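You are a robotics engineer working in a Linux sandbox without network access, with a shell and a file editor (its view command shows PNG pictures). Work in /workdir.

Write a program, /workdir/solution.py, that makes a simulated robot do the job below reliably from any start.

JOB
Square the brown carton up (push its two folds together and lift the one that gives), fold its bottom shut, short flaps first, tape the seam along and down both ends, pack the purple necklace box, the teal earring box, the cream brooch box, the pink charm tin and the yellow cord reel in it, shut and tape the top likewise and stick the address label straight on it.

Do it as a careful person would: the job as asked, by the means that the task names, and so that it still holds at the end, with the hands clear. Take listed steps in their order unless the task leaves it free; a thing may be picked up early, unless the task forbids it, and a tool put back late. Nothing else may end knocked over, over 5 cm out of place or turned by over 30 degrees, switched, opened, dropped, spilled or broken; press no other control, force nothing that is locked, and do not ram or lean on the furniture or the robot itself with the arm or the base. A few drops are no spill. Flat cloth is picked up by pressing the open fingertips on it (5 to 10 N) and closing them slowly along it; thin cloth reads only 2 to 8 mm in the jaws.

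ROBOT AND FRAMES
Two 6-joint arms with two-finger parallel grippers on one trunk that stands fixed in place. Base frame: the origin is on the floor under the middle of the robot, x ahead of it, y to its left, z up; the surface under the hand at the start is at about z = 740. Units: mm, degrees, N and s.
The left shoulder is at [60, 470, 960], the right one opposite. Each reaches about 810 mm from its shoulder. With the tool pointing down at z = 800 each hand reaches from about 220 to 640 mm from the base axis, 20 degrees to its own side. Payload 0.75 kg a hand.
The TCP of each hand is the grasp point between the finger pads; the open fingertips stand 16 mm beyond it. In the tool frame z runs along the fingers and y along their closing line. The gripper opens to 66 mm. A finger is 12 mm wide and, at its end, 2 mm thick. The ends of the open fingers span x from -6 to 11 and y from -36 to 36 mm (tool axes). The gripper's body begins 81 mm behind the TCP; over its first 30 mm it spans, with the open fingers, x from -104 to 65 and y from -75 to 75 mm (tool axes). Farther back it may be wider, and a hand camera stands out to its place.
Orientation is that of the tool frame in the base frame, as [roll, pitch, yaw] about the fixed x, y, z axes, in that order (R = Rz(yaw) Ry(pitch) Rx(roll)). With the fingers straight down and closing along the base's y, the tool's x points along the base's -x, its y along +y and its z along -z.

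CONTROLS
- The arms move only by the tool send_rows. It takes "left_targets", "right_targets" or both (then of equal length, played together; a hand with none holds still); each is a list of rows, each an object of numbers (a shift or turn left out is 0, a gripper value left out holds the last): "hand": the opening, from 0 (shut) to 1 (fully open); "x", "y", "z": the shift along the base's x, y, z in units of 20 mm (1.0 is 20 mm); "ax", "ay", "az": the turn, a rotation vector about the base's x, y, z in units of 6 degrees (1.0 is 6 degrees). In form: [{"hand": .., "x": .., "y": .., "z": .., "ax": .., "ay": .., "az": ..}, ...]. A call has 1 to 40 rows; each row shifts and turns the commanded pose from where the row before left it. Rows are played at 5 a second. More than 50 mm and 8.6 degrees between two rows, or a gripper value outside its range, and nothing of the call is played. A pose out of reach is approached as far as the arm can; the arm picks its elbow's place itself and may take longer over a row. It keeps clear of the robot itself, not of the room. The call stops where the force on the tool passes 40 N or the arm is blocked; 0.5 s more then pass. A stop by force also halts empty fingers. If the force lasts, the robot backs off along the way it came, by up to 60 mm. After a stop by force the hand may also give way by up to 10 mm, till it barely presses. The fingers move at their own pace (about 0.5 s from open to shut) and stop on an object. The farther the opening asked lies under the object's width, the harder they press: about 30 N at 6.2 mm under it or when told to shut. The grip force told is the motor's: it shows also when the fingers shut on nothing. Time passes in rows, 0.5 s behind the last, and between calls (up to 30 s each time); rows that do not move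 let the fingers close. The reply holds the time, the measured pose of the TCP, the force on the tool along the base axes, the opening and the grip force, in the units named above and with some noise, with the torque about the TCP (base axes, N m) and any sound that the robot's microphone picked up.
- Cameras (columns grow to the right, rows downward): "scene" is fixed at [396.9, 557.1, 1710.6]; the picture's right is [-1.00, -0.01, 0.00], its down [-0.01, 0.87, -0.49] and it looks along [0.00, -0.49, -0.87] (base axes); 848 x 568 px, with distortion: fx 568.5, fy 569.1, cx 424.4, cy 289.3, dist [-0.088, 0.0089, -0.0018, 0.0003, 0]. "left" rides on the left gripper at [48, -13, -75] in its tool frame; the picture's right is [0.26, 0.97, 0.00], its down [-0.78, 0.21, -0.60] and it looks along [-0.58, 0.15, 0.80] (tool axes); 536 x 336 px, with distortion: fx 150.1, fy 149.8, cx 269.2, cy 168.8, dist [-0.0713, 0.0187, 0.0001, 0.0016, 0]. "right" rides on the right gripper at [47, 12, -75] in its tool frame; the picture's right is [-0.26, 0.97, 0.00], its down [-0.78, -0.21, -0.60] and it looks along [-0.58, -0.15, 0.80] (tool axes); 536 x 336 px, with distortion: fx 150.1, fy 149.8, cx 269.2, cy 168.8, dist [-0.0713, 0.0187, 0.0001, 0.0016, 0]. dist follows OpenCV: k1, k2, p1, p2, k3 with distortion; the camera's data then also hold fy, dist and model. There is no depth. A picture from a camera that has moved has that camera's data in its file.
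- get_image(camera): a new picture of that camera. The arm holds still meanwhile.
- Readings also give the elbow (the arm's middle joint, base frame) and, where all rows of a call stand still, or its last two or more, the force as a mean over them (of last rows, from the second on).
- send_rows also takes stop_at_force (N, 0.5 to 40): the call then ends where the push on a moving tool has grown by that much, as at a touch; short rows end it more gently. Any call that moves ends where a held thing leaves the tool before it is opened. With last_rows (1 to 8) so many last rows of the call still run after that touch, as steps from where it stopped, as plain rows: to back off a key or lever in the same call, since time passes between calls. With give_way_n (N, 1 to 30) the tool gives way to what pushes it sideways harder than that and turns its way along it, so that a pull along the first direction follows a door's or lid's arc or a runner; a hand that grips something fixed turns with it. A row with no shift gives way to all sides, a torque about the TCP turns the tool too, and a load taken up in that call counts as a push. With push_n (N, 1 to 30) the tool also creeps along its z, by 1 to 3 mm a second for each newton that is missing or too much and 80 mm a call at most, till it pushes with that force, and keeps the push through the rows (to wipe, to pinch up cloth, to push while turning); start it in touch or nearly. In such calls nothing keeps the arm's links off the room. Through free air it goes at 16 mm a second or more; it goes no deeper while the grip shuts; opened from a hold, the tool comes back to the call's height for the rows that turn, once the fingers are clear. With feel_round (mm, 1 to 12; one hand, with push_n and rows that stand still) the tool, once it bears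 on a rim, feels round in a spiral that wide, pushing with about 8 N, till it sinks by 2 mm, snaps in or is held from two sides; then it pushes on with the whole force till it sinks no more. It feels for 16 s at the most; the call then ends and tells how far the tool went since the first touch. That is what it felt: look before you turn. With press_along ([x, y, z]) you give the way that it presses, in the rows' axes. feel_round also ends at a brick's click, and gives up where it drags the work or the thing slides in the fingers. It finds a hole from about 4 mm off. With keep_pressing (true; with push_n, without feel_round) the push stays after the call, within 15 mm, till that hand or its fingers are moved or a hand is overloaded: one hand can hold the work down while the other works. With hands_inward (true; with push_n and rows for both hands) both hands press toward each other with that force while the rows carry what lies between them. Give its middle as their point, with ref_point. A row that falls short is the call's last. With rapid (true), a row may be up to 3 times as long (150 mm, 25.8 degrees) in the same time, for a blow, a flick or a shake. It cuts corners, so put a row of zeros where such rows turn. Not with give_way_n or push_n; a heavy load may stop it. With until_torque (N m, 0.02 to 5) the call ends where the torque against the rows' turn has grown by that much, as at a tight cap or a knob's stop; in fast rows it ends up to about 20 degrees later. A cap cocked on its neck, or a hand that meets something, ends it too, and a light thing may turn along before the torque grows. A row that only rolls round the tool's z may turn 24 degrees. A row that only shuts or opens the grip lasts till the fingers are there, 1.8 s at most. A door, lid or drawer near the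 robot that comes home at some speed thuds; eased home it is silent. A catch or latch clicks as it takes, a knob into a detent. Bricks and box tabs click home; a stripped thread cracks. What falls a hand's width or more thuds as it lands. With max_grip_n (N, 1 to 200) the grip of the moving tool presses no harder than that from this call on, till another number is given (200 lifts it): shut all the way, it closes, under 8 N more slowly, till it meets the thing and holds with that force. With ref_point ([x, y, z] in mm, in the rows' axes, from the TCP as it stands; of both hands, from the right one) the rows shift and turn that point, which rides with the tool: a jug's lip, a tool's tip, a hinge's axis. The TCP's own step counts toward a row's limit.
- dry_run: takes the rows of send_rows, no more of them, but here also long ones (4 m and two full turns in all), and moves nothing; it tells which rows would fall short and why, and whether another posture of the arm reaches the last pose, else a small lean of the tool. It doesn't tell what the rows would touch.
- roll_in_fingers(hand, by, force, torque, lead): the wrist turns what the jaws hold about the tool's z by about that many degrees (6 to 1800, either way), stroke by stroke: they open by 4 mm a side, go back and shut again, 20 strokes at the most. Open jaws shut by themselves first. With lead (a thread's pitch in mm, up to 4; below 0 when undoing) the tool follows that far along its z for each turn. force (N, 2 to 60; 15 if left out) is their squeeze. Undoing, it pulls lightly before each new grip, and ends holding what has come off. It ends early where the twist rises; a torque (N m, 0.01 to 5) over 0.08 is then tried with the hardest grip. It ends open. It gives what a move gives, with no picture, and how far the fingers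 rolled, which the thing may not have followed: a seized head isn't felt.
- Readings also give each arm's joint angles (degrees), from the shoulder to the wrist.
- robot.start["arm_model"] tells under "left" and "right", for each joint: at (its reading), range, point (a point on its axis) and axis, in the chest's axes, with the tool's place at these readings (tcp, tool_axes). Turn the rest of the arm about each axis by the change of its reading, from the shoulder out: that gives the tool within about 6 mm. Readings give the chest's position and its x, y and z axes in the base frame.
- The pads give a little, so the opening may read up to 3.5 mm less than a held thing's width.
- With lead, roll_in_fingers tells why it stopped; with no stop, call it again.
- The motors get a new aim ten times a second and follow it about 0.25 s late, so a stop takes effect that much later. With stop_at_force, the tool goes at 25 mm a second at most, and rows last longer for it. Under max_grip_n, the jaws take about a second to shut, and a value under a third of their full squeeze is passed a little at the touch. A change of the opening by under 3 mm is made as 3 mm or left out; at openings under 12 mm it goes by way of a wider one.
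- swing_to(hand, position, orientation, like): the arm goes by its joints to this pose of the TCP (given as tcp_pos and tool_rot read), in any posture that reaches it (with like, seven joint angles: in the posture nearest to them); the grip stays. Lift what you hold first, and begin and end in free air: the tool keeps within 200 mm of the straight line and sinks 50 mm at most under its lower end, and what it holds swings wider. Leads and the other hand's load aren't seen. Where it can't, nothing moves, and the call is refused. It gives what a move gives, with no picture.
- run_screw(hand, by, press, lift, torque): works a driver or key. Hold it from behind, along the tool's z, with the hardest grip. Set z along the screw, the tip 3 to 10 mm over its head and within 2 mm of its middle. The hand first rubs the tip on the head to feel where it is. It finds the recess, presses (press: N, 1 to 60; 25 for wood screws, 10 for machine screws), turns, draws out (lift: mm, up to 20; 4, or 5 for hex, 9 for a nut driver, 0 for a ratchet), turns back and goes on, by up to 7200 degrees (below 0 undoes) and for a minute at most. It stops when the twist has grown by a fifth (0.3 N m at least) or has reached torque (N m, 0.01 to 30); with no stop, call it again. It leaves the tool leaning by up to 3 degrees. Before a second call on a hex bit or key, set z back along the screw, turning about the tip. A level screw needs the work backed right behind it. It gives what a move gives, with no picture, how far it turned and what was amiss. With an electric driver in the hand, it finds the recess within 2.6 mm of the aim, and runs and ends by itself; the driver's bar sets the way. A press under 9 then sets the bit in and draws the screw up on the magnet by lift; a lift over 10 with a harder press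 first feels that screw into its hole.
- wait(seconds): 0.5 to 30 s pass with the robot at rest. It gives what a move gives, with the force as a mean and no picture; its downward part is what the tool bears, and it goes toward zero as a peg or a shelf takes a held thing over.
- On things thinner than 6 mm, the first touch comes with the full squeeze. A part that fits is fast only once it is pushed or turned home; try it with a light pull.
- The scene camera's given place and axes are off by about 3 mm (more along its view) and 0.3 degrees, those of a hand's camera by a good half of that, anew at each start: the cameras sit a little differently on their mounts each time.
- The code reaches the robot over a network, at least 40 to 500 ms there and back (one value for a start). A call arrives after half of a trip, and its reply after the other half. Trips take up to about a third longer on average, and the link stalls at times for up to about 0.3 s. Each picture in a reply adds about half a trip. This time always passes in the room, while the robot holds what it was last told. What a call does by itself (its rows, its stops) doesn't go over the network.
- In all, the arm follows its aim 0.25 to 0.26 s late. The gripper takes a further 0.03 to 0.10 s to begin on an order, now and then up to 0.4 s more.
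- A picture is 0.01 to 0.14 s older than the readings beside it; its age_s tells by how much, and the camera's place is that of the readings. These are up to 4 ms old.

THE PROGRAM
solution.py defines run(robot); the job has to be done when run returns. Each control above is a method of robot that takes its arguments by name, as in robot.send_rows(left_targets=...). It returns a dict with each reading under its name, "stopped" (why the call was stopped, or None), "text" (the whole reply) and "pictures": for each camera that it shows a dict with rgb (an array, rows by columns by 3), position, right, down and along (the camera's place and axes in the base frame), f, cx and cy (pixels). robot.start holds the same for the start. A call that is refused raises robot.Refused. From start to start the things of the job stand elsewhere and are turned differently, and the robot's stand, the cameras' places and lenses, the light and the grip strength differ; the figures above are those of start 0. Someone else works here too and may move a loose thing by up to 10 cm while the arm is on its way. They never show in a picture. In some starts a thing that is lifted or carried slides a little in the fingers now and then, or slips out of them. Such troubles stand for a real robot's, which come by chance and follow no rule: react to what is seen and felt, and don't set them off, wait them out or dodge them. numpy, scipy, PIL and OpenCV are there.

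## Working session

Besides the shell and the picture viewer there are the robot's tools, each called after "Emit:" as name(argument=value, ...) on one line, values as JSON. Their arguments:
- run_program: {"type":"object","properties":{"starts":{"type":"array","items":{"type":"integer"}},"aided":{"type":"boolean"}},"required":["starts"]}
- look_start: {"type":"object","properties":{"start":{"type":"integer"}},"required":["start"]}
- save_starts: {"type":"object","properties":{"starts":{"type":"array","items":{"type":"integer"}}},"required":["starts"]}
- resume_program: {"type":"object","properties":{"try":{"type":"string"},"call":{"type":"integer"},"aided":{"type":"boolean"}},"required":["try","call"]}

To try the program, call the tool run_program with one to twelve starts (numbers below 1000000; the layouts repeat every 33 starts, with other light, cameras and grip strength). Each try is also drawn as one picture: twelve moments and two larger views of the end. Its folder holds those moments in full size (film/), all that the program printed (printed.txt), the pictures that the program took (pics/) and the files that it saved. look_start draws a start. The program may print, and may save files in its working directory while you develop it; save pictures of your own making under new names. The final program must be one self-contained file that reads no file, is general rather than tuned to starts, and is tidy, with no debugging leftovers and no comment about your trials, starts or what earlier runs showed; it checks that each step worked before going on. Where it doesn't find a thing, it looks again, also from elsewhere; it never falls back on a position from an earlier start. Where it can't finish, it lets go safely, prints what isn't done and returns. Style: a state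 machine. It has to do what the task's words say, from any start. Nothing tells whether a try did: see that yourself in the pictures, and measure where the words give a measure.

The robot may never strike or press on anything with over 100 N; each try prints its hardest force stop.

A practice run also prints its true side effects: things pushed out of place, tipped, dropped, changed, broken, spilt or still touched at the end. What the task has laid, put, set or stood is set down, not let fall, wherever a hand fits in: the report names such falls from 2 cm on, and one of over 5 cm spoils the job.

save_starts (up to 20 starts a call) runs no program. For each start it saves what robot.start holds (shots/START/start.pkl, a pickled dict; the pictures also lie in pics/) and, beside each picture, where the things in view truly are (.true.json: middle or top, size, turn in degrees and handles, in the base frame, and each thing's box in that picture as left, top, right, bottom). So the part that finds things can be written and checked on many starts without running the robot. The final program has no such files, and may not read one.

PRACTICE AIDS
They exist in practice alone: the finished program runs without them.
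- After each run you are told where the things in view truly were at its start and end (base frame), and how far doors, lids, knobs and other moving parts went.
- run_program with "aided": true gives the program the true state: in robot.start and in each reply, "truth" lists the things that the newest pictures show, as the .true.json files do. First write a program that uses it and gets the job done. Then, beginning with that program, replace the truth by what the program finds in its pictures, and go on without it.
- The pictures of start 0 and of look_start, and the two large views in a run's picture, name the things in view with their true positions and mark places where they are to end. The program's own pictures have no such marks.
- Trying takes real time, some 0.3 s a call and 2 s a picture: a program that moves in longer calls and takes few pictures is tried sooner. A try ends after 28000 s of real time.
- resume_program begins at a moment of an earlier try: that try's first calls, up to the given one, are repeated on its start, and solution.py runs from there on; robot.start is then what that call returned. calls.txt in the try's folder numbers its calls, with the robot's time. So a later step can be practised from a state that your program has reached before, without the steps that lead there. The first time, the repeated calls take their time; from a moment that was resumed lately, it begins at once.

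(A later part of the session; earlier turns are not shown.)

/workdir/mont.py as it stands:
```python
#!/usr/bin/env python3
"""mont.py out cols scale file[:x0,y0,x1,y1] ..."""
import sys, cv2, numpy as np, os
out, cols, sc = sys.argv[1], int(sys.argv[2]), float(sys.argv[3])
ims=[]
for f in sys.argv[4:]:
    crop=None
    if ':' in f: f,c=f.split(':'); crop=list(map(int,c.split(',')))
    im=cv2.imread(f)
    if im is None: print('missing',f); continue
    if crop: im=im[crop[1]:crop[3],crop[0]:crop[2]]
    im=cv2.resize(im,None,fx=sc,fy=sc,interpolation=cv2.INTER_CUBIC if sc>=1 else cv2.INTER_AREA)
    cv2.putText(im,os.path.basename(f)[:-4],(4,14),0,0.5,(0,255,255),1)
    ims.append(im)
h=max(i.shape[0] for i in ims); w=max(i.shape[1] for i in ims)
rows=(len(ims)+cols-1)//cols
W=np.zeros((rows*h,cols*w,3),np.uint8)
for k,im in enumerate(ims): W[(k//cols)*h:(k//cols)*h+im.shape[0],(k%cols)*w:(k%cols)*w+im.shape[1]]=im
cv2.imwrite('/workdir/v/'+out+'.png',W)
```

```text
truly, at the start (base frame, mm): brown carton middle [380.0, 70.0, 742.0], turned -68.0 degrees; purple necklace box middle [459.0, 483.0, 765.0], turned 22.0 degrees; brown carton inside top [338.0, 53.0, 818.0], turned -68.0 degrees; teal earring box middle [458.0, 372.0, 767.0], turned 22.0 degrees; cream brooch box middle [544.0, 412.0, 766.0], turned 22.0 degrees; pink charm tin middle [501.0, 282.0, 768.0], turned 25.0 degrees; yellow cord reel middle [586.0, 321.0, 769.0], turned 25.0 degrees; address label middle [360.0, -402.0, 815.0], turned -92.0 degrees; brown carton front bottom flap middle [297.0, 36.0, 742.0], turned to 0.0 degrees (shut 90.0, open 0.0); brown carton left bottom flap middle [288.0, 70.0, 748.0], turned to 0.0 degrees (shut 90.0, open 0.0); brown carton left wall middle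 [366.0, 103.0, 748.0], turned to 2.0 degrees (shut 90.0, open 0.0); brown carton back bottom flap middle [355.0, -102.0, 751.0], turned to 0.0 degrees (shut 90.0, open 0.0); brown carton back wall middle [437.0, -68.0, 751.0], turned to 178.0 degrees (shut 90.0, open 0.0); brown carton left top flap middle [445.0, 135.0, 748.0], turned to 0.0 degrees (shut 90.0, open 0.0); brown carton front top flap middle [462.0, 104.0, 742.0], turned to 0.0 degrees (shut 90.0, open 0.0); grey project board middle [504.0, 388.0, 745.0], turned 25.0 degrees
truly, at the end (base frame, mm): brown carton middle [315.0, -125.0, 792.0], turned 147.0 degrees; address label middle [375.0, -37.0, 845.0], turned 57.0 degrees; brown carton front top flap middle [336.0, -93.0, 843.0], turned to 90.2 degrees (shut 90.0, open 0.0); brown carton left top flap middle [416.0, -100.0, 836.0], turned to 94.8 degrees (shut 90.0, open 0.0); brown carton back top flap middle [373.0, -25.0, 843.0], turned to 90.4 degrees (shut 90.0, open 0.0); brown carton right top flap middle [294.0, -17.0, 835.0], turned to 95.7 degrees (shut 90.0, open 0.0); label feeder middle [386.0, -403.0, 777.0], turned -92.0 degrees; red tape gun middle [448.0, -239.0, 769.0], turned -1.0 degrees; brown carton right wall middle [261.0, 3.0, 792.0], turned to 87.5 degrees (shut 90.0, open 0.0); brown carton back wall middle [394.0, 7.0, 792.0], turned to 92.5 degrees (shut 90.0, open 0.0); grey project board middle [504.0, 388.0, 745.0], turned 25.0 degrees
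truly, parts that move: brown carton front bottom flap turns from 90 (shut) to 0 (open) degrees: 0 at the start, -0.6 to 90.5 on the way, 90 at the end; brown carton left bottom flap turns from 90 (shut) to 0 (open) degrees: 0 at the start, -1.1 to 161 on the way, 89.7 at the end; brown carton left wall turns from 90 (shut) to 0 (open) degrees: 2 at the start, 2 to 135 on the way, 87.5 at the end; brown carton back bottom flap turns from 90 (shut) to 0 (open) degrees: 0 at the start, -0.1 to 90.5 on the way, 90.2 at the end; brown carton back wall turns from 90 (shut) to 0 (open) degrees: 178 at the start, 45 to 178 on the way, 92.5 at the end; brown carton left top flap turns from 90 (shut) to 0 (open) degrees: 0 at the start, 0 to 158.6 on the way, 94.8 at the end; brown carton front top flap turns from 90 (shut) to 0 (open) degrees: 0 at the start, -115.3 to 90.4 on the way, 90.2 at the end; brown carton back top flap turns from 90 (shut) to 0 (open) degrees: 0 at the start, -116.3 to 90.5 on the way, 90.4 at the end
The carton is packed, taped and labelled.

start 165: the program ran to its end; ended at 1598 s after 796 calls; force stops 0; side effects: none; picture: runs/160_start165/film.png
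truly, at the start (base frame, mm): brown carton middle [484.0, 89.0, 742.0], turned -87.0 degrees; purple necklace box middle [355.0, 327.0, 765.0], turned 92.0 degrees; brown carton inside top [440.0, 87.0, 818.0], turned -87.0 degrees; teal earring box middle [459.0, 288.0, 767.0], turned 92.0 degrees; cream brooch box middle [451.0, 381.0, 766.0], turned 92.0 degrees; pink charm tin middle [558.0, 296.0, 768.0], turned 95.0 degrees; yellow cord reel middle [551.0, 390.0, 769.0], turned 95.0 degrees; address label middle [405.0, -452.0, 815.0], turned -93.0 degrees; grey project board middle [460.0, 336.0, 745.0], turned 95.0 degrees; brown carton back bottom flap middle [402.0, -65.0, 751.0], turned to 0.0 degrees (shut 90.0, open 0.0); brown carton front bottom flap middle [396.0, 85.0, 742.0], turned to 0.0 degrees (shut 90.0, open 0.0); brown carton left bottom flap middle [398.0, 120.0, 748.0], turned to 0.0 degrees (shut 90.0, open 0.0); brown carton back wall middle [491.0, -61.0, 751.0], turned to 178.0 degrees (shut 90.0, open 0.0); brown carton left wall middle [483.0, 124.0, 748.0], turned to 2.0 degrees (shut 90.0, open 0.0); brown carton left top flap middle [568.0, 127.0, 748.0], turned to 0.0 degrees (shut 90.0, open 0.0); brown carton back top flap middle [580.0, -57.0, 751.0], turned to 0.0 degrees (shut 90.0, open 0.0)
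truly, at the end (base frame, mm): brown carton middle [317.0, -120.0, 792.0], turned 146.0 degrees; address label middle [379.0, -30.0, 845.0], turned 56.0 degrees; brown carton front top flap middle [339.0, -88.0, 843.0], turned to 90.2 degrees (shut 90.0, open 0.0); brown carton left top flap middle [418.0, -96.0, 836.0], turned to 94.6 degrees (shut 90.0, open 0.0); brown carton back top flap middle [376.0, -20.0, 843.0], turned to 90.4 degrees (shut 90.0, open 0.0); brown carton right top flap middle [297.0, -12.0, 836.0], turned to 95.3 degrees (shut 90.0, open 0.0); red tape gun middle [456.0, -298.0, 769.0], turned -4.0 degrees; grey project board middle [460.0, 336.0, 745.0], turned 95.0 degrees; brown carton right wall middle [265.0, 8.0, 792.0], turned to 87.5 degrees (shut 90.0, open 0.0); brown carton back wall middle [398.0, 11.0, 792.0], turned to 92.5 degrees (shut 90.0, open 0.0); label feeder middle [431.0, -453.0, 777.0], turned -93.0 degrees
truly, parts that move: brown carton back bottom flap turns from 90 (shut) to 0 (open) degrees: 0 at the start, -0.5 to 90.5 on the way, 90.3 at the end; brown carton front bottom flap turns from 90 (shut) to 0 (open) degrees: 0 at the start, -0.6 to 90.4 on the way, 90 at the end; brown carton left bottom flap turns from 90 (shut) to 0 (open) degrees: 0 at the start, -0.7 to 159.5 on the way, 89.7 at the end; brown carton back wall turns from 90 (shut) to 0 (open) degrees: 178 at the start, 45 to 178 on the way, 92.5 at the end; brown carton left wall turns from 90 (shut) to 0 (open) degrees: 2 at the start, 2 to 135 on the way, 87.5 at the end; brown carton left top flap turns from 90 (shut) to 0 (open) degrees: 0 at the start, 0 to 158.5 on the way, 94.6 at the end; brown carton back top flap turns from 90 (shut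) to 0 (open) degrees: 0 at the start, -115.5 to 90.5 on the way, 90.4 at the end; brown carton front top flap turns from 90 (shut) to 0 (open) degrees: 0 at the start, -115.9 to 90.4 on the way, 90.2 at the end
The carton is packed, taped and labelled.

start 166: the program ran to its end; ended at 1532 s after 773 calls; force stops 0; side effects: none; picture: runs/160_start166/film.png
truly, at the start (base frame, mm): brown carton middle [412.0, 28.0, 742.0], turned -78.0 degrees; purple necklace box middle [630.0, 437.0, 765.0], turned -27.0 degrees; brown carton inside top [368.0, 19.0, 818.0], turned -78.0 degrees; teal earring box middle [545.0, 366.0, 767.0], turned -27.0 degrees; cream brooch box middle [631.0, 327.0, 766.0], turned -27.0 degrees; pink charm tin middle [504.0, 275.0, 768.0], turned -24.0 degrees; yellow cord reel middle [590.0, 236.0, 769.0], turned -24.0 degrees; address label middle [353.0, -466.0, 815.0], turned -112.0 degrees; brown carton back bottom flap middle [355.0, -137.0, 751.0], turned to 0.0 degrees (shut 90.0, open 0.0); brown carton back wall middle [442.0, -119.0, 751.0], turned to 178.0 degrees (shut 90.0, open 0.0); brown carton front bottom flap middle [325.0, 10.0, 742.0], turned to 0.0 degrees (shut 90.0, open 0.0); brown carton left bottom flap middle [321.0, 45.0, 748.0], turned to 0.0 degrees (shut 90.0, open 0.0); brown carton left wall middle [405.0, 63.0, 748.0], turned to 2.0 degrees (shut 90.0, open 0.0); brown carton back top flap middle [529.0, -101.0, 751.0], turned to 0.0 degrees (shut 90.0, open 0.0); brown carton front top flap middle [499.0, 46.0, 742.0], turned to 0.0 degrees (shut 90.0, open 0.0); brown carton left top flap middle [488.0, 80.0, 748.0], turned to 0.0 degrees (shut 90.0, open 0.0)
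truly, at the end (base frame, mm): brown carton middle [313.0, -120.0, 792.0], turned 145.0 degrees; address label middle [375.0, -35.0, 845.0], turned 56.0 degrees; brown carton front top flap middle [335.0, -88.0, 843.0], turned to 90.2 degrees (shut 90.0, open 0.0); brown carton left top flap middle [414.0, -98.0, 836.0], turned to 95.0 degrees (shut 90.0, open 0.0); brown carton back top flap middle [373.0, -21.0, 843.0], turned to 90.4 degrees (shut 90.0, open 0.0); brown carton right top flap middle [294.0, -12.0, 836.0], turned to 95.2 degrees (shut 90.0, open 0.0); brown carton right wall middle [262.0, 9.0, 792.0], turned to 87.5 degrees (shut 90.0, open 0.0); brown carton back wall middle [395.0, 10.0, 792.0], turned to 92.5 degrees (shut 90.0, open 0.0); label feeder middle [377.0, -476.0, 777.0], turned -112.0 degrees; red tape gun middle [509.0, -306.0, 769.0], turned -2.0 degrees
truly, parts that move: brown carton back bottom flap turns from 90 (shut) to 0 (open) degrees: 0 at the start, -1.1 to 90.5 on the way, 90.2 at the end; brown carton back wall turns from 90 (shut) to 0 (open) degrees: 178 at the start, 45 to 178 on the way, 92.5 at the end; brown carton front bottom flap turns from 90 (shut) to 0 (open) degrees: 0 at the start, -0.9 to 90.4 on the way, 90 at the end; brown carton left bottom flap turns from 90 (shut) to 0 (open) degrees: 0 at the start, -0.4 to 159.8 on the way, 89.7 at the end; brown carton left wall turns from 90 (shut) to 0 (open) degrees: 2 at the start, 2 to 135 on the way, 87.5 at the end; brown carton back top flap turns from 90 (shut) to 0 (open) degrees: 0 at the start, -118 to 90.5 on the way, 90.4 at the end; brown carton front top flap turns from 90 (shut) to 0 (open) degrees: 0 at the start, -117.2 to 90.4 on the way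, 90.2 at the end; brown carton left top flap turns from 90 (shut) to 0 (open) degrees: 0 at the start, 0 to 159.1 on the way, 95 at the end
The carton is packed, taped and labelled.

start 167: the program ran to its end; ended at 1514 s after 780 calls; force stops 0; side effects: none; picture: runs/160_start167/film.png
truly, at the start (base frame, mm): brown carton middle [468.0, 55.0, 742.0], turned -91.0 degrees; purple necklace box middle [375.0, 452.0, 765.0], turned 1.0 degrees; brown carton inside top [423.0, 57.0, 818.0], turned -91.0 degrees; teal earring box middle [335.0, 348.0, 767.0], turned 1.0 degrees; cream brooch box middle [429.0, 355.0, 766.0], turned 1.0 degrees; pink charm tin middle [342.0, 249.0, 768.0], turned 4.0 degrees; yellow cord reel middle [436.0, 256.0, 769.0], turned 4.0 degrees; address label middle [331.0, -503.0, 815.0], turned -92.0 degrees; brown carton back bottom flap middle [375.0, -92.0, 751.0], turned to 0.0 degrees (shut 90.0, open 0.0); brown carton front bottom flap middle [379.0, 58.0, 742.0], turned to 0.0 degrees (shut 90.0, open 0.0); grey project board middle [383.0, 347.0, 745.0], turned 4.0 degrees; brown carton left bottom flap middle [384.0, 93.0, 748.0], turned to 0.0 degrees (shut 90.0, open 0.0); brown carton back wall middle [464.0, -94.0, 751.0], turned to 178.0 degrees (shut 90.0, open 0.0); brown carton left wall middle [469.0, 91.0, 748.0], turned to 2.0 degrees (shut 90.0, open 0.0); brown carton back top flap middle [553.0, -97.0, 751.0], turned to 0.0 degrees (shut 90.0, open 0.0); brown carton left top flap middle [554.0, 88.0, 748.0], turned to 0.0 degrees (shut 90.0, open 0.0)
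truly, at the end (base frame, mm): brown carton middle [319.0, -126.0, 792.0], turned 144.0 degrees; address label middle [381.0, -42.0, 845.0], turned 54.0 degrees; brown carton front top flap middle [341.0, -95.0, 843.0], turned to 90.2 degrees (shut 90.0, open 0.0); brown carton left top flap middle [420.0, -106.0, 838.0], turned to 91.5 degrees (shut 90.0, open 0.0); brown carton back top flap middle [381.0, -29.0, 843.0], turned to 90.4 degrees (shut 90.0, open 0.0); brown carton right top flap middle [302.0, -18.0, 836.0], turned to 94.3 degrees (shut 90.0, open 0.0); brown carton left wall middle [452.0, -127.0, 792.0], turned to 87.4 degrees (shut 90.0, open 0.0); grey project board middle [383.0, 347.0, 745.0], turned 4.0 degrees; red tape gun middle [455.0, -315.0, 769.0], turned 4.0 degrees; brown carton right wall middle [270.0, 3.0, 792.0], turned to 87.4 degrees (shut 90.0, open 0.0); brown carton back wall middle [403.0, 2.0, 792.0], turned to 92.6 degrees (shut 90.0, open 0.0); label feeder middle [357.0, -504.0, 777.0], turned -92.0 degrees
truly, parts that move: brown carton back bottom flap turns from 90 (shut) to 0 (open) degrees: 0 at the start, 0 to 90.5 on the way, 90.3 at the end; brown carton front bottom flap turns from 90 (shut) to 0 (open) degrees: 0 at the start, -0.1 to 90.5 on the way, 90 at the end; brown carton left bottom flap turns from 90 (shut) to 0 (open) degrees: 0 at the start, 0 to 159.8 on the way, 89.7 at the end; brown carton back wall turns from 90 (shut) to 0 (open) degrees: 178 at the start, 45 to 178 on the way, 92.6 at the end; brown carton left wall turns from 90 (shut) to 0 (open) degrees: 2 at the start, 2 to 135 on the way, 87.4 at the end; brown carton back top flap turns from 90 (shut) to 0 (open) degrees: 0 at the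 start, -114.4 to 90.4 on the way, 90.4 at the end; brown carton left top flap turns from 90 (shut) to 0 (open) degrees: 0 at the start, 0 to 153.5 on the way, 91.5 at the end; brown carton front top flap turns from 90 (shut) to 0 (open) degrees: 0 at the start, -117.5 to 90.3 on the way, 90.2 at the end
The carton is packed, taped and labelled.

start 168: the program ran to its end; ended at 1709 s after 812 calls; force stops 0; side effects: none; picture: runs/160_start168/film.png
truly, at the start (base frame, mm): brown carton middle [419.0, 63.0, 742.0], turned -73.0 degrees; purple necklace box middle [416.0, 331.0, 765.0], turned 111.0 degrees; brown carton inside top [377.0, 50.0, 818.0], turned -73.0 degrees; teal earring box middle [527.0, 328.0, 767.0], turned 111.0 degrees; cream brooch box middle [489.0, 414.0, 766.0], turned 111.0 degrees; pink charm tin middle [619.0, 368.0, 768.0], turned 114.0 degrees; yellow cord reel middle [581.0, 454.0, 769.0], turned 114.0 degrees; address label middle [367.0, -423.0, 815.0], turned -120.0 degrees; brown carton left bottom flap middle [328.0, 73.0, 748.0], turned to 0.0 degrees (shut 90.0, open 0.0); brown carton front bottom flap middle [334.0, 38.0, 742.0], turned to 0.0 degrees (shut 90.0, open 0.0); brown carton back bottom flap middle [377.0, -106.0, 751.0], turned to 0.0 degrees (shut 90.0, open 0.0); grey project board middle [512.0, 374.0, 745.0], turned 114.0 degrees; brown carton left wall middle [409.0, 97.0, 748.0], turned to 2.0 degrees (shut 90.0, open 0.0); brown carton back wall middle [462.0, -80.0, 751.0], turned to 178.0 degrees (shut 90.0, open 0.0); brown carton left top flap middle [491.0, 121.0, 748.0], turned to 0.0 degrees (shut 90.0, open 0.0); brown carton front top flap middle [505.0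, 89.0, 742.0], turned to 0.0 degrees (shut 90.0, open 0.0)
truly, at the end (base frame, mm): brown carton middle [316.0, -117.0, 792.0], turned 146.0 degrees; address label middle [376.0, -30.0, 845.0], turned 56.0 degrees; brown carton front top flap middle [338.0, -86.0, 843.0], turned to 90.2 degrees (shut 90.0, open 0.0); brown carton left top flap middle [417.0, -95.0, 836.0], turned to 94.6 degrees (shut 90.0, open 0.0); brown carton back top flap middle [376.0, -18.0, 843.0], turned to 90.4 degrees (shut 90.0, open 0.0); brown carton right top flap middle [296.0, -9.0, 836.0], turned to 95.1 degrees (shut 90.0, open 0.0); brown carton left wall middle [449.0, -115.0, 792.0], turned to 87.5 degrees (shut 90.0, open 0.0); label feeder middle [390.0, -436.0, 777.0], turned -120.0 degrees; red tape gun middle [480.0, -249.0, 769.0], turned -1.0 degrees; brown carton right wall middle [264.0, 11.0, 792.0], turned to 87.5 degrees (shut 90.0, open 0.0); brown carton back wall middle [397.0, 13.0, 792.0], turned to 92.5 degrees (shut 90.0, open 0.0); grey project board middle [512.0, 374.0, 745.0], turned 114.0 degrees
truly, parts that move: brown carton left bottom flap turns from 90 (shut) to 0 (open) degrees: 0 at the start, -0.4 to 160.7 on the way, 89.7 at the end; brown carton front bottom flap turns from 90 (shut) to 0 (open) degrees: 0 at the start, -2.3 to 90.5 on the way, 90 at the end; brown carton back bottom flap turns from 90 (shut) to 0 (open) degrees: 0 at the start, -1.6 to 90.5 on the way, 90.3 at the end; brown carton left wall turns from 90 (shut) to 0 (open) degrees: 2 at the start, 2 to 135 on the way, 87.5 at the end; brown carton back wall turns from 90 (shut) to 0 (open) degrees: 178 at the start, 45 to 178 on the way, 92.5 at the end; brown carton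 left top flap turns from 90 (shut) to 0 (open) degrees: 0 at the start, 0 to 158.4 on the way, 94.6 at the end; brown carton front top flap turns from 90 (shut) to 0 (open) degrees: 0 at the start, -116.1 to 90.4 on the way, 90.2 at the end; brown carton back top flap turns from 90 (shut) to 0 (open) degrees: 0 at the start, -115.9 to 90.5 on the way, 90.4 at the end
The carton is packed, taped and labelled.

start 169: the program ran to its end; ended at 1533 s after 772 calls; force stops 0; side effects: none; picture: runs/160_start169/film.png
truly, at the start (base frame, mm): brown carton middle [480.0, -10.0, 742.0], turned -90.0 degrees; purple necklace box middle [348.0, 214.0, 765.0], turned 88.0 degrees; brown carton inside top [435.0, -10.0, 818.0], turned -90.0 degrees; teal earring box middle [449.0, 167.0, 767.0], turned 88.0 degrees; cream brooch box middle [447.0, 261.0, 766.0], turned 88.0 degrees; pink charm tin middle [549.0, 169.0, 768.0], turned 91.0 degrees; yellow cord reel middle [547.0, 263.0, 769.0], turned 91.0 degrees; address label middle [404.0, -510.0, 815.0], turned -90.0 degrees; brown carton left bottom flap middle [395.0, 25.0, 748.0], turned to 0.0 degrees (shut 90.0, open 0.0); grey project board middle [453.0, 215.0, 745.0], turned 91.0 degrees; brown carton front bottom flap middle [391.0, -10.0, 742.0], turned to 0.0 degrees (shut 90.0, open 0.0); brown carton left wall middle [480.0, 25.0, 748.0], turned to 2.0 degrees (shut 90.0, open 0.0); brown carton back bottom flap middle [391.0, -160.0, 751.0], turned to 0.0 degrees (shut 90.0, open 0.0); brown carton left top flap middle [565.0, 25.0, 748.0], turned to 0.0 degrees (shut 90.0, open 0.0); brown carton back wall middle [480.0, -160.0, 751.0], turned to 178.0 degrees (shut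 90.0, open 0.0); brown carton front top flap middle [569.0, -10.0, 742.0], turned to 0.0 degrees (shut 90.0, open 0.0)
truly, at the end (base frame, mm): brown carton middle [323.0, -120.0, 792.0], turned 147.0 degrees; address label middle [381.0, -32.0, 845.0], turned 57.0 degrees; brown carton front top flap middle [344.0, -88.0, 843.0], turned to 90.1 degrees (shut 90.0, open 0.0); brown carton left top flap middle [423.0, -95.0, 836.0], turned to 94.4 degrees (shut 90.0, open 0.0); brown carton back top flap middle [380.0, -20.0, 843.0], turned to 90.4 degrees (shut 90.0, open 0.0); brown carton right top flap middle [301.0, -12.0, 836.0], turned to 94.1 degrees (shut 90.0, open 0.0); grey project board middle [453.0, 215.0, 745.0], turned 91.0 degrees; brown carton right wall middle [268.0, 7.0, 792.0], turned to 87.5 degrees (shut 90.0, open 0.0); brown carton back wall middle [401.0, 12.0, 792.0], turned to 92.5 degrees (shut 90.0, open 0.0); red tape gun middle [517.0, -350.0, 769.0], turned -1.0 degrees; label feeder middle [430.0, -510.0, 777.0], turned -90.0 degrees
truly, parts that move: brown carton left bottom flap turns from 90 (shut) to 0 (open) degrees: 0 at the start, -0.7 to 161 on the way, 89.7 at the end; brown carton front bottom flap turns from 90 (shut) to 0 (open) degrees: 0 at the start, 0 to 90.5 on the way, 90 at the end; brown carton left wall turns from 90 (shut) to 0 (open) degrees: 2 at the start, 2 to 135 on the way, 87.5 at the end; brown carton back bottom flap turns from 90 (shut) to 0 (open) degrees: 0 at the start, 0 to 90.5 on the way, 90 at the end; brown carton left top flap turns from 90 (shut) to 0 (open) degrees: 0 at the start, -0.1 to 158.1 on the way, 94.4 at the end; brown carton back wall turns from 90 (shut) to 0 (open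) degrees: 178 at the start, 45 to 178 on the way, 92.5 at the end; brown carton front top flap turns from 90 (shut) to 0 (open) degrees: 0 at the start, -115.2 to 90.4 on the way, 90.1 at the end; brown carton back top flap turns from 90 (shut) to 0 (open) degrees: 0 at the start, -115.3 to 90.4 on the way, 90.4 at the end
The carton is packed, taped and labelled.

start 170: the program ran to its end; ended at 1766 s after 786 calls; force stops 0; side effects: none; picture: runs/160_start170/film.png
truly, at the start (base frame, mm): purple necklace box middle [685.0, 334.0, 765.0], turned -109.0 degrees; brown carton inside top [448.0, 103.0, 818.0], turned -93.0 degrees; teal earring box middle [602.0, 408.0, 767.0], turned -110.0 degrees; cream brooch box middle [576.0, 318.0, 766.0], turned -109.0 degrees; pink charm tin middle [507.0, 437.0, 768.0], turned -107.0 degrees; yellow cord reel middle [480.0, 347.0, 769.0], turned -107.0 degrees; address label middle [342.0, -513.0, 815.0], turned -65.0 degrees; brown carton back bottom flap middle [396.0, -44.0, 751.0], turned to 0.0 degrees (shut 90.0, open 0.0); brown carton back wall middle [485.0, -49.0, 751.0], turned to 178.0 degrees (shut 90.0, open 0.0); brown carton front bottom flap middle [404.0, 105.0, 742.0], turned to 0.0 degrees (shut 90.0, open 0.0); brown carton left bottom flap middle [410.0, 140.0, 748.0], turned to 0.0 degrees (shut 90.0, open 0.0); brown carton back top flap middle [574.0, -54.0, 751.0], turned to 0.0 degrees (shut 90.0, open 0.0); grey project board middle [584.0, 364.0, 745.0], turned -107.0 degrees; brown carton left wall middle [495.0, 136.0, 748.0], turned to 2.0 degrees (shut 90.0, open 0.0); red tape gun middle [463.0, -300.0, 769.0], turned 10.0 degrees; brown carton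 front top flap middle [581.0, 96.0, 742.0], turned to 0.0 degrees (shut 90.0, open 0.0)
truly, at the end (base frame, mm): brown carton middle [324.0, -118.0, 792.0], turned 145.0 degrees; address label middle [352.0, -81.0, 845.0], turned 56.0 degrees; brown carton front top flap middle [345.0, -87.0, 843.0], turned to 90.3 degrees (shut 90.0, open 0.0); brown carton left top flap middle [425.0, -96.0, 836.0], turned to 94.1 degrees (shut 90.0, open 0.0); brown carton back top flap middle [384.0, -20.0, 843.0], turned to 90.3 degrees (shut 90.0, open 0.0); brown carton right top flap middle [305.0, -10.0, 836.0], turned to 94.9 degrees (shut 90.0, open 0.0); brown carton left wall middle [457.0, -117.0, 792.0], turned to 87.5 degrees (shut 90.0, open 0.0); red tape gun middle [466.0, -294.0, 769.0], turned 11.0 degrees; brown carton right wall middle [273.0, 11.0, 792.0], turned to 87.5 degrees (shut 90.0, open 0.0); brown carton back wall middle [406.0, 12.0, 792.0], turned to 92.5 degrees (shut 90.0, open 0.0); label feeder middle [365.0, -502.0, 777.0], turned -65.0 degrees
truly, parts that move: brown carton back bottom flap turns from 90 (shut) to 0 (open) degrees: 0 at the start, -0.8 to 90.5 on the way, 90.3 at the end; brown carton back wall turns from 90 (shut) to 0 (open) degrees: 178 at the start, 45 to 178 on the way, 92.5 at the end; brown carton front bottom flap turns from 90 (shut) to 0 (open) degrees: 0 at the start, -0.6 to 90.4 on the way, 90 at the end; brown carton left bottom flap turns from 90 (shut) to 0 (open) degrees: 0 at the start, 0 to 159.4 on the way, 89.7 at the end; brown carton back top flap turns from 90 (shut) to 0 (open) degrees: 0 at the start, -115.4 to 90.4 on the way, 90.3 at the end; brown carton left wall turns from 90 (shut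) to 0 (open) degrees: 2 at the start, 2 to 135 on the way, 87.5 at the end; brown carton front top flap turns from 90 (shut) to 0 (open) degrees: 0 at the start, -115 to 90.4 on the way, 90.3 at the end; brown carton left top flap turns from 90 (shut) to 0 (open) degrees: 0 at the start, 0 to 157.9 on the way, 94.1 at the end
The carton is packed, taped and labelled.

start 171: the program ran to its end; ended at 1624 s after 773 calls; force stops 0; side effects: none; picture: runs/160_start171/film.png
truly, at the start (base frame, mm): brown carton middle [457.0, 46.0, 742.0], turned -125.0 degrees; purple necklace box middle [540.0, 352.0, 765.0], turned -87.0 degrees; brown carton inside top [420.0, 71.0, 818.0], turned -125.0 degrees; teal earring box middle [436.0, 389.0, 767.0], turned -87.0 degrees; cream brooch box middle [446.0, 296.0, 766.0], turned -87.0 degrees; pink charm tin middle [337.0, 379.0, 768.0], turned -84.0 degrees; yellow cord reel middle [346.0, 285.0, 769.0], turned -84.0 degrees; address label middle [314.0, -462.0, 815.0], turned -95.0 degrees; brown carton back bottom flap middle [298.0, -26.0, 751.0], turned to 0.0 degrees (shut 90.0, open 0.0); brown carton back wall middle [370.0, -77.0, 751.0], turned to 178.0 degrees (shut 90.0, open 0.0); brown carton front bottom flap middle [384.0, 97.0, 742.0], turned to 0.0 degrees (shut 90.0, open 0.0); brown carton left bottom flap middle [407.0, 123.0, 748.0], turned to 0.0 degrees (shut 90.0, open 0.0); brown carton back top flap middle [443.0, -128.0, 751.0], turned to 0.0 degrees (shut 90.0, open 0.0); brown carton left wall middle [477.0, 74.0, 748.0], turned to 2.0 degrees (shut 90.0, open 0.0); grey project board middle [436.0, 341.0, 745.0], turned -84.0 degrees; brown carton front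 top flap middle [529.0, -6.0, 742.0], turned to 0.0 degrees (shut 90.0, open 0.0)
truly, at the end (base frame, mm): brown carton middle [318.0, -122.0, 792.0], turned 146.0 degrees; address label middle [379.0, -33.0, 845.0], turned 56.0 degrees; brown carton front top flap middle [339.0, -90.0, 843.0], turned to 90.1 degrees (shut 90.0, open 0.0); brown carton left top flap middle [419.0, -99.0, 836.0], turned to 94.5 degrees (shut 90.0, open 0.0); brown carton back top flap middle [377.0, -23.0, 843.0], turned to 90.4 degrees (shut 90.0, open 0.0); brown carton right top flap middle [298.0, -14.0, 836.0], turned to 95.2 degrees (shut 90.0, open 0.0); brown carton left wall middle [451.0, -119.0, 792.0], turned to 87.4 degrees (shut 90.0, open 0.0); red tape gun middle [458.0, -283.0, 769.0], turned 1.0 degrees; grey project board middle [436.0, 341.0, 745.0], turned -84.0 degrees; brown carton right wall middle [266.0, 6.0, 792.0], turned to 87.4 degrees (shut 90.0, open 0.0); label feeder middle [340.0, -464.0, 777.0], turned -95.0 degrees; brown carton back wall middle [399.0, 9.0, 792.0], turned to 92.6 degrees (shut 90.0, open 0.0)
truly, parts that move: brown carton back bottom flap turns from 90 (shut) to 0 (open) degrees: 0 at the start, -1.4 to 90.6 on the way, 90.2 at the end; brown carton back wall turns from 90 (shut) to 0 (open) degrees: 178 at the start, 45 to 178 on the way, 92.6 at the end; brown carton front bottom flap turns from 90 (shut) to 0 (open) degrees: 0 at the start, -1 to 90.4 on the way, 90 at the end; brown carton left bottom flap turns from 90 (shut) to 0 (open) degrees: 0 at the start, -1.2 to 159.8 on the way, 89.7 at the end; brown carton back top flap turns from 90 (shut) to 0 (open) degrees: 0 at the start, -117.8 to 90.5 on the way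, 90.4 at the end; brown carton left wall turns from 90 (shut) to 0 (open) degrees: 2 at the start, 2 to 135 on the way, 87.4 at the end; brown carton front top flap turns from 90 (shut) to 0 (open) degrees: 0 at the start, -112.7 to 90.4 on the way, 90.1 at the end; brown carton left top flap turns from 90 (shut) to 0 (open) degrees: 0 at the start, 0 to 158.3 on the way, 94.5 at the end
The carton is packed, taped and labelled.

start 172: the program ran to its end; ended at 1618 s after 856 calls; force stops 0; side effects: none; picture: runs/160_start172/film.png
truly, at the start (base frame, mm): brown carton middle [456.0, 14.0, 742.0], turned -82.0 degrees; purple necklace box middle [607.0, 267.0, 765.0], turned -132.0 degrees; brown carton inside top [412.0, 8.0, 818.0], turned -82.0 degrees; teal earring box middle [559.0, 368.0, 767.0], turned -132.0 degrees; cream brooch box middle [500.0, 295.0, 766.0], turned -132.0 degrees; pink charm tin middle [481.0, 430.0, 768.0], turned -129.0 degrees; yellow cord reel middle [422.0, 357.0, 769.0], turned -129.0 degrees; address label middle [376.0, -467.0, 815.0], turned -104.0 degrees; brown carton back bottom flap middle [389.0, -146.0, 751.0], turned to 0.0 degrees (shut 90.0, open 0.0); brown carton front bottom flap middle [368.0, 2.0, 742.0], turned to 0.0 degrees (shut 90.0, open 0.0); brown carton left bottom flap middle [368.0, 38.0, 748.0], turned to 0.0 degrees (shut 90.0, open 0.0); brown carton back wall middle [477.0, -134.0, 751.0], turned to 178.0 degrees (shut 90.0, open 0.0); brown carton left wall middle [452.0, 49.0, 748.0], turned to 2.0 degrees (shut 90.0, open 0.0); brown carton back top flap middle [565.0, -122.0, 751.0], turned to 0.0 degrees (shut 90.0, open 0.0); brown carton front top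 flap middle [544.0, 26.0, 742.0], turned to 0.0 degrees (shut 90.0, open 0.0); brown carton left top flap middle [536.0, 60.0, 748.0], turned to 0.0 degrees (shut 90.0, open 0.0)
truly, at the end (base frame, mm): brown carton middle [331.0, -122.0, 792.0], turned 146.0 degrees; address label middle [393.0, -35.0, 845.0], turned 57.0 degrees; brown carton front top flap middle [352.0, -91.0, 843.0], turned to 90.3 degrees (shut 90.0, open 0.0); brown carton left top flap middle [431.0, -99.0, 836.0], turned to 94.7 degrees (shut 90.0, open 0.0); brown carton back top flap middle [390.0, -23.0, 843.0], turned to 90.4 degrees (shut 90.0, open 0.0); brown carton right top flap middle [311.0, -14.0, 836.0], turned to 95.0 degrees (shut 90.0, open 0.0); brown carton left wall middle [464.0, -119.0, 792.0], turned to 87.5 degrees (shut 90.0, open 0.0); red tape gun middle [430.0, -317.0, 769.0], turned -2.0 degrees; brown carton right wall middle [278.0, 6.0, 792.0], turned to 87.5 degrees (shut 90.0, open 0.0); brown carton back wall middle [411.0, 9.0, 792.0], turned to 92.5 degrees (shut 90.0, open 0.0); label feeder middle [401.0, -474.0, 777.0], turned -104.0 degrees; grey project board middle [525.0, 333.0, 745.0], turned -129.0 degrees
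truly, parts that move: brown carton back bottom flap turns from 90 (shut) to 0 (open) degrees: 0 at the start, 0 to 90.5 on the way, 90.1 at the end; brown carton front bottom flap turns from 90 (shut) to 0 (open) degrees: 0 at the start, -1.5 to 90.5 on the way, 90 at the end; brown carton left bottom flap turns from 90 (shut) to 0 (open) degrees: 0 at the start, -0.3 to 160.9 on the way, 89.7 at the end; brown carton back wall turns from 90 (shut) to 0 (open) degrees: 178 at the start, 45 to 178 on the way, 92.5 at the end; brown carton left wall turns from 90 (shut) to 0 (open) degrees: 2 at the start, 2 to 135 on the way, 87.5 at the end; brown carton back top flap turns from 90 (shut) to 0 (open) degrees: 0 at the start, -115 to 90.4 on the way, 90.4 at the end; brown carton front top flap turns from 90 (shut) to 0 (open) degrees: 0 at the start, -117.4 to 90.4 on the way, 90.3 at the end; brown carton left top flap turns from 90 (shut) to 0 (open) degrees: 0 at the start, 0 to 158.6 on the way, 94.7 at the end
square: the folds do not give
The carton is packed, taped and labelled.
```

```bash
cd /workdir; cd exp; python3 ends.py 160_; cp ../v/m.png ../v/ends.png; ls ../runs/160_start161/film
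```

```text
00_0s.png
01_493s.png
02_706s.png
03_939s.png
04_1059s.png
05_1250s.png
06_1323s.png
07_1423s.png
08_1486s.png
09_1536s.png
10_1574s.png
11_1619s.png
```

View /workdir/v/ends.png

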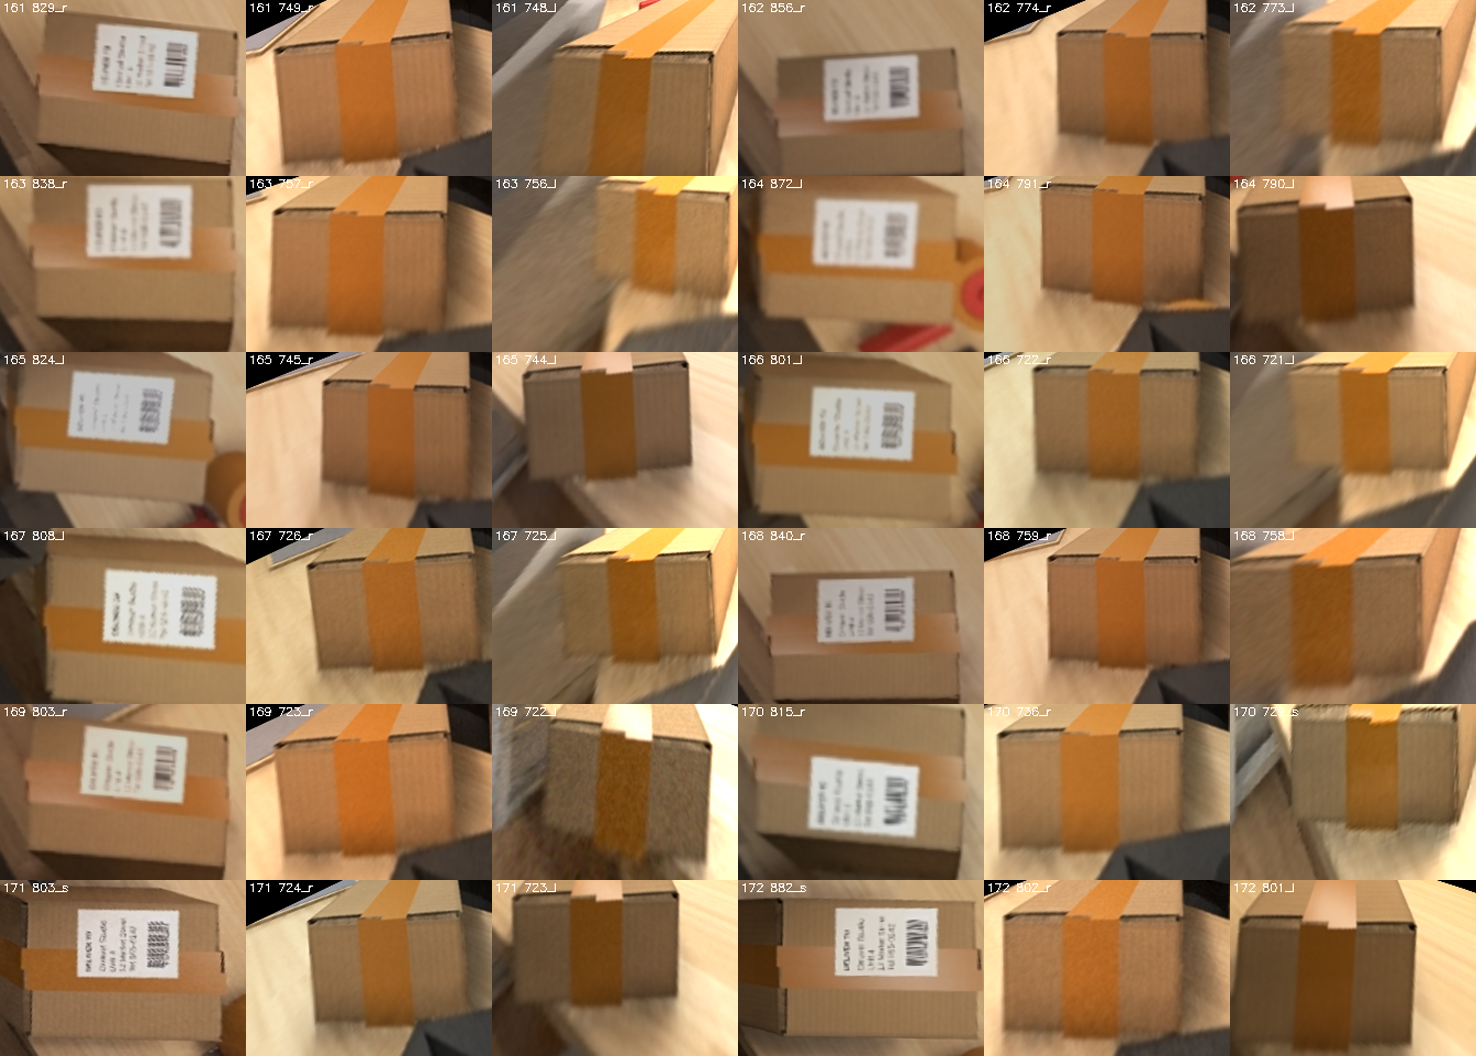

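```bash
cd /workdir; python3 -c "
import cv2,glob;print(cv2.imread(glob.glob('runs/160_start161/film/11_*')[0]).shape)"; python3 mont.py m 4 0.6 $(for s in $(seq 161 172); do ls runs/160_start$s/film/11_*; done)
```

```text
(400, 640, 3)
```

View /workdir/v/m.png

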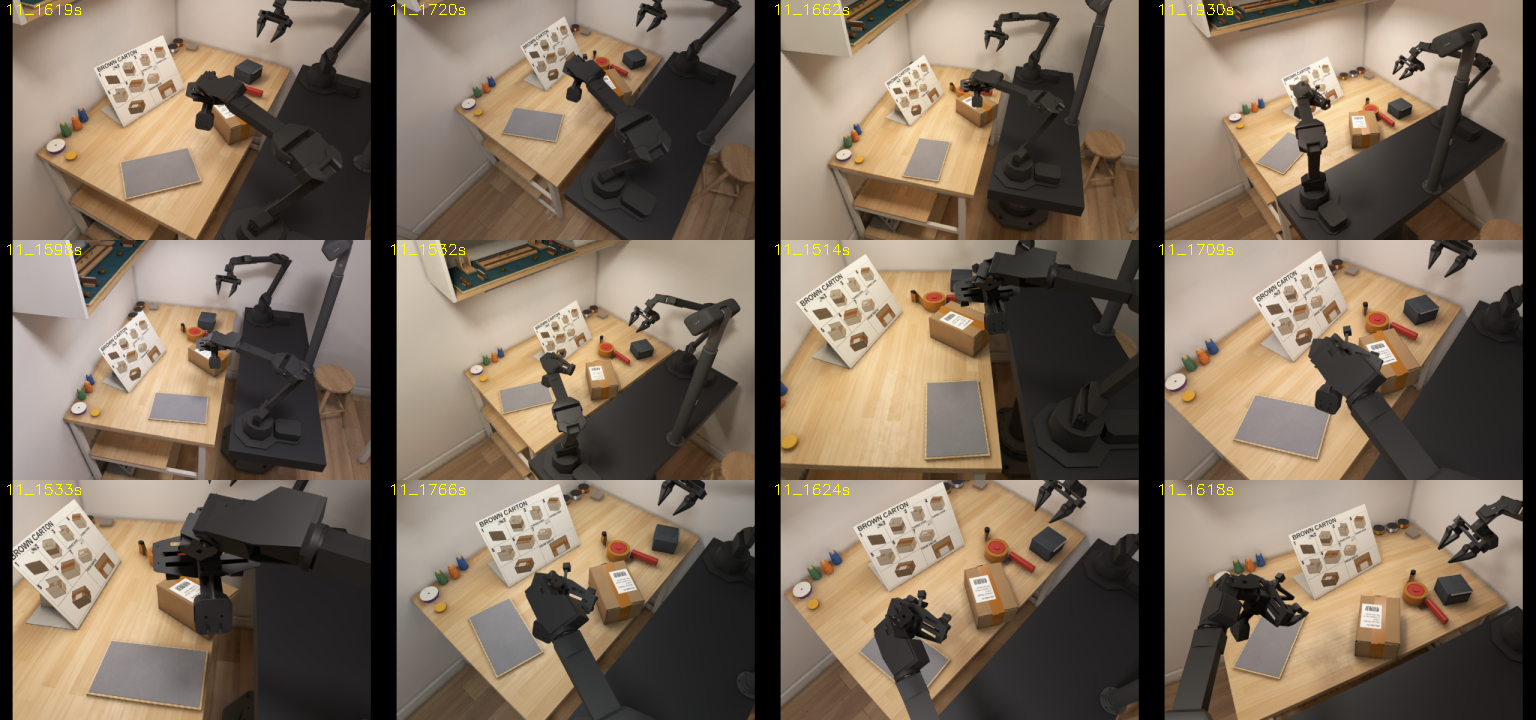

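```bash
cd /workdir; cmp solution.py old/solution_160.py
```

```text
(no output)
```

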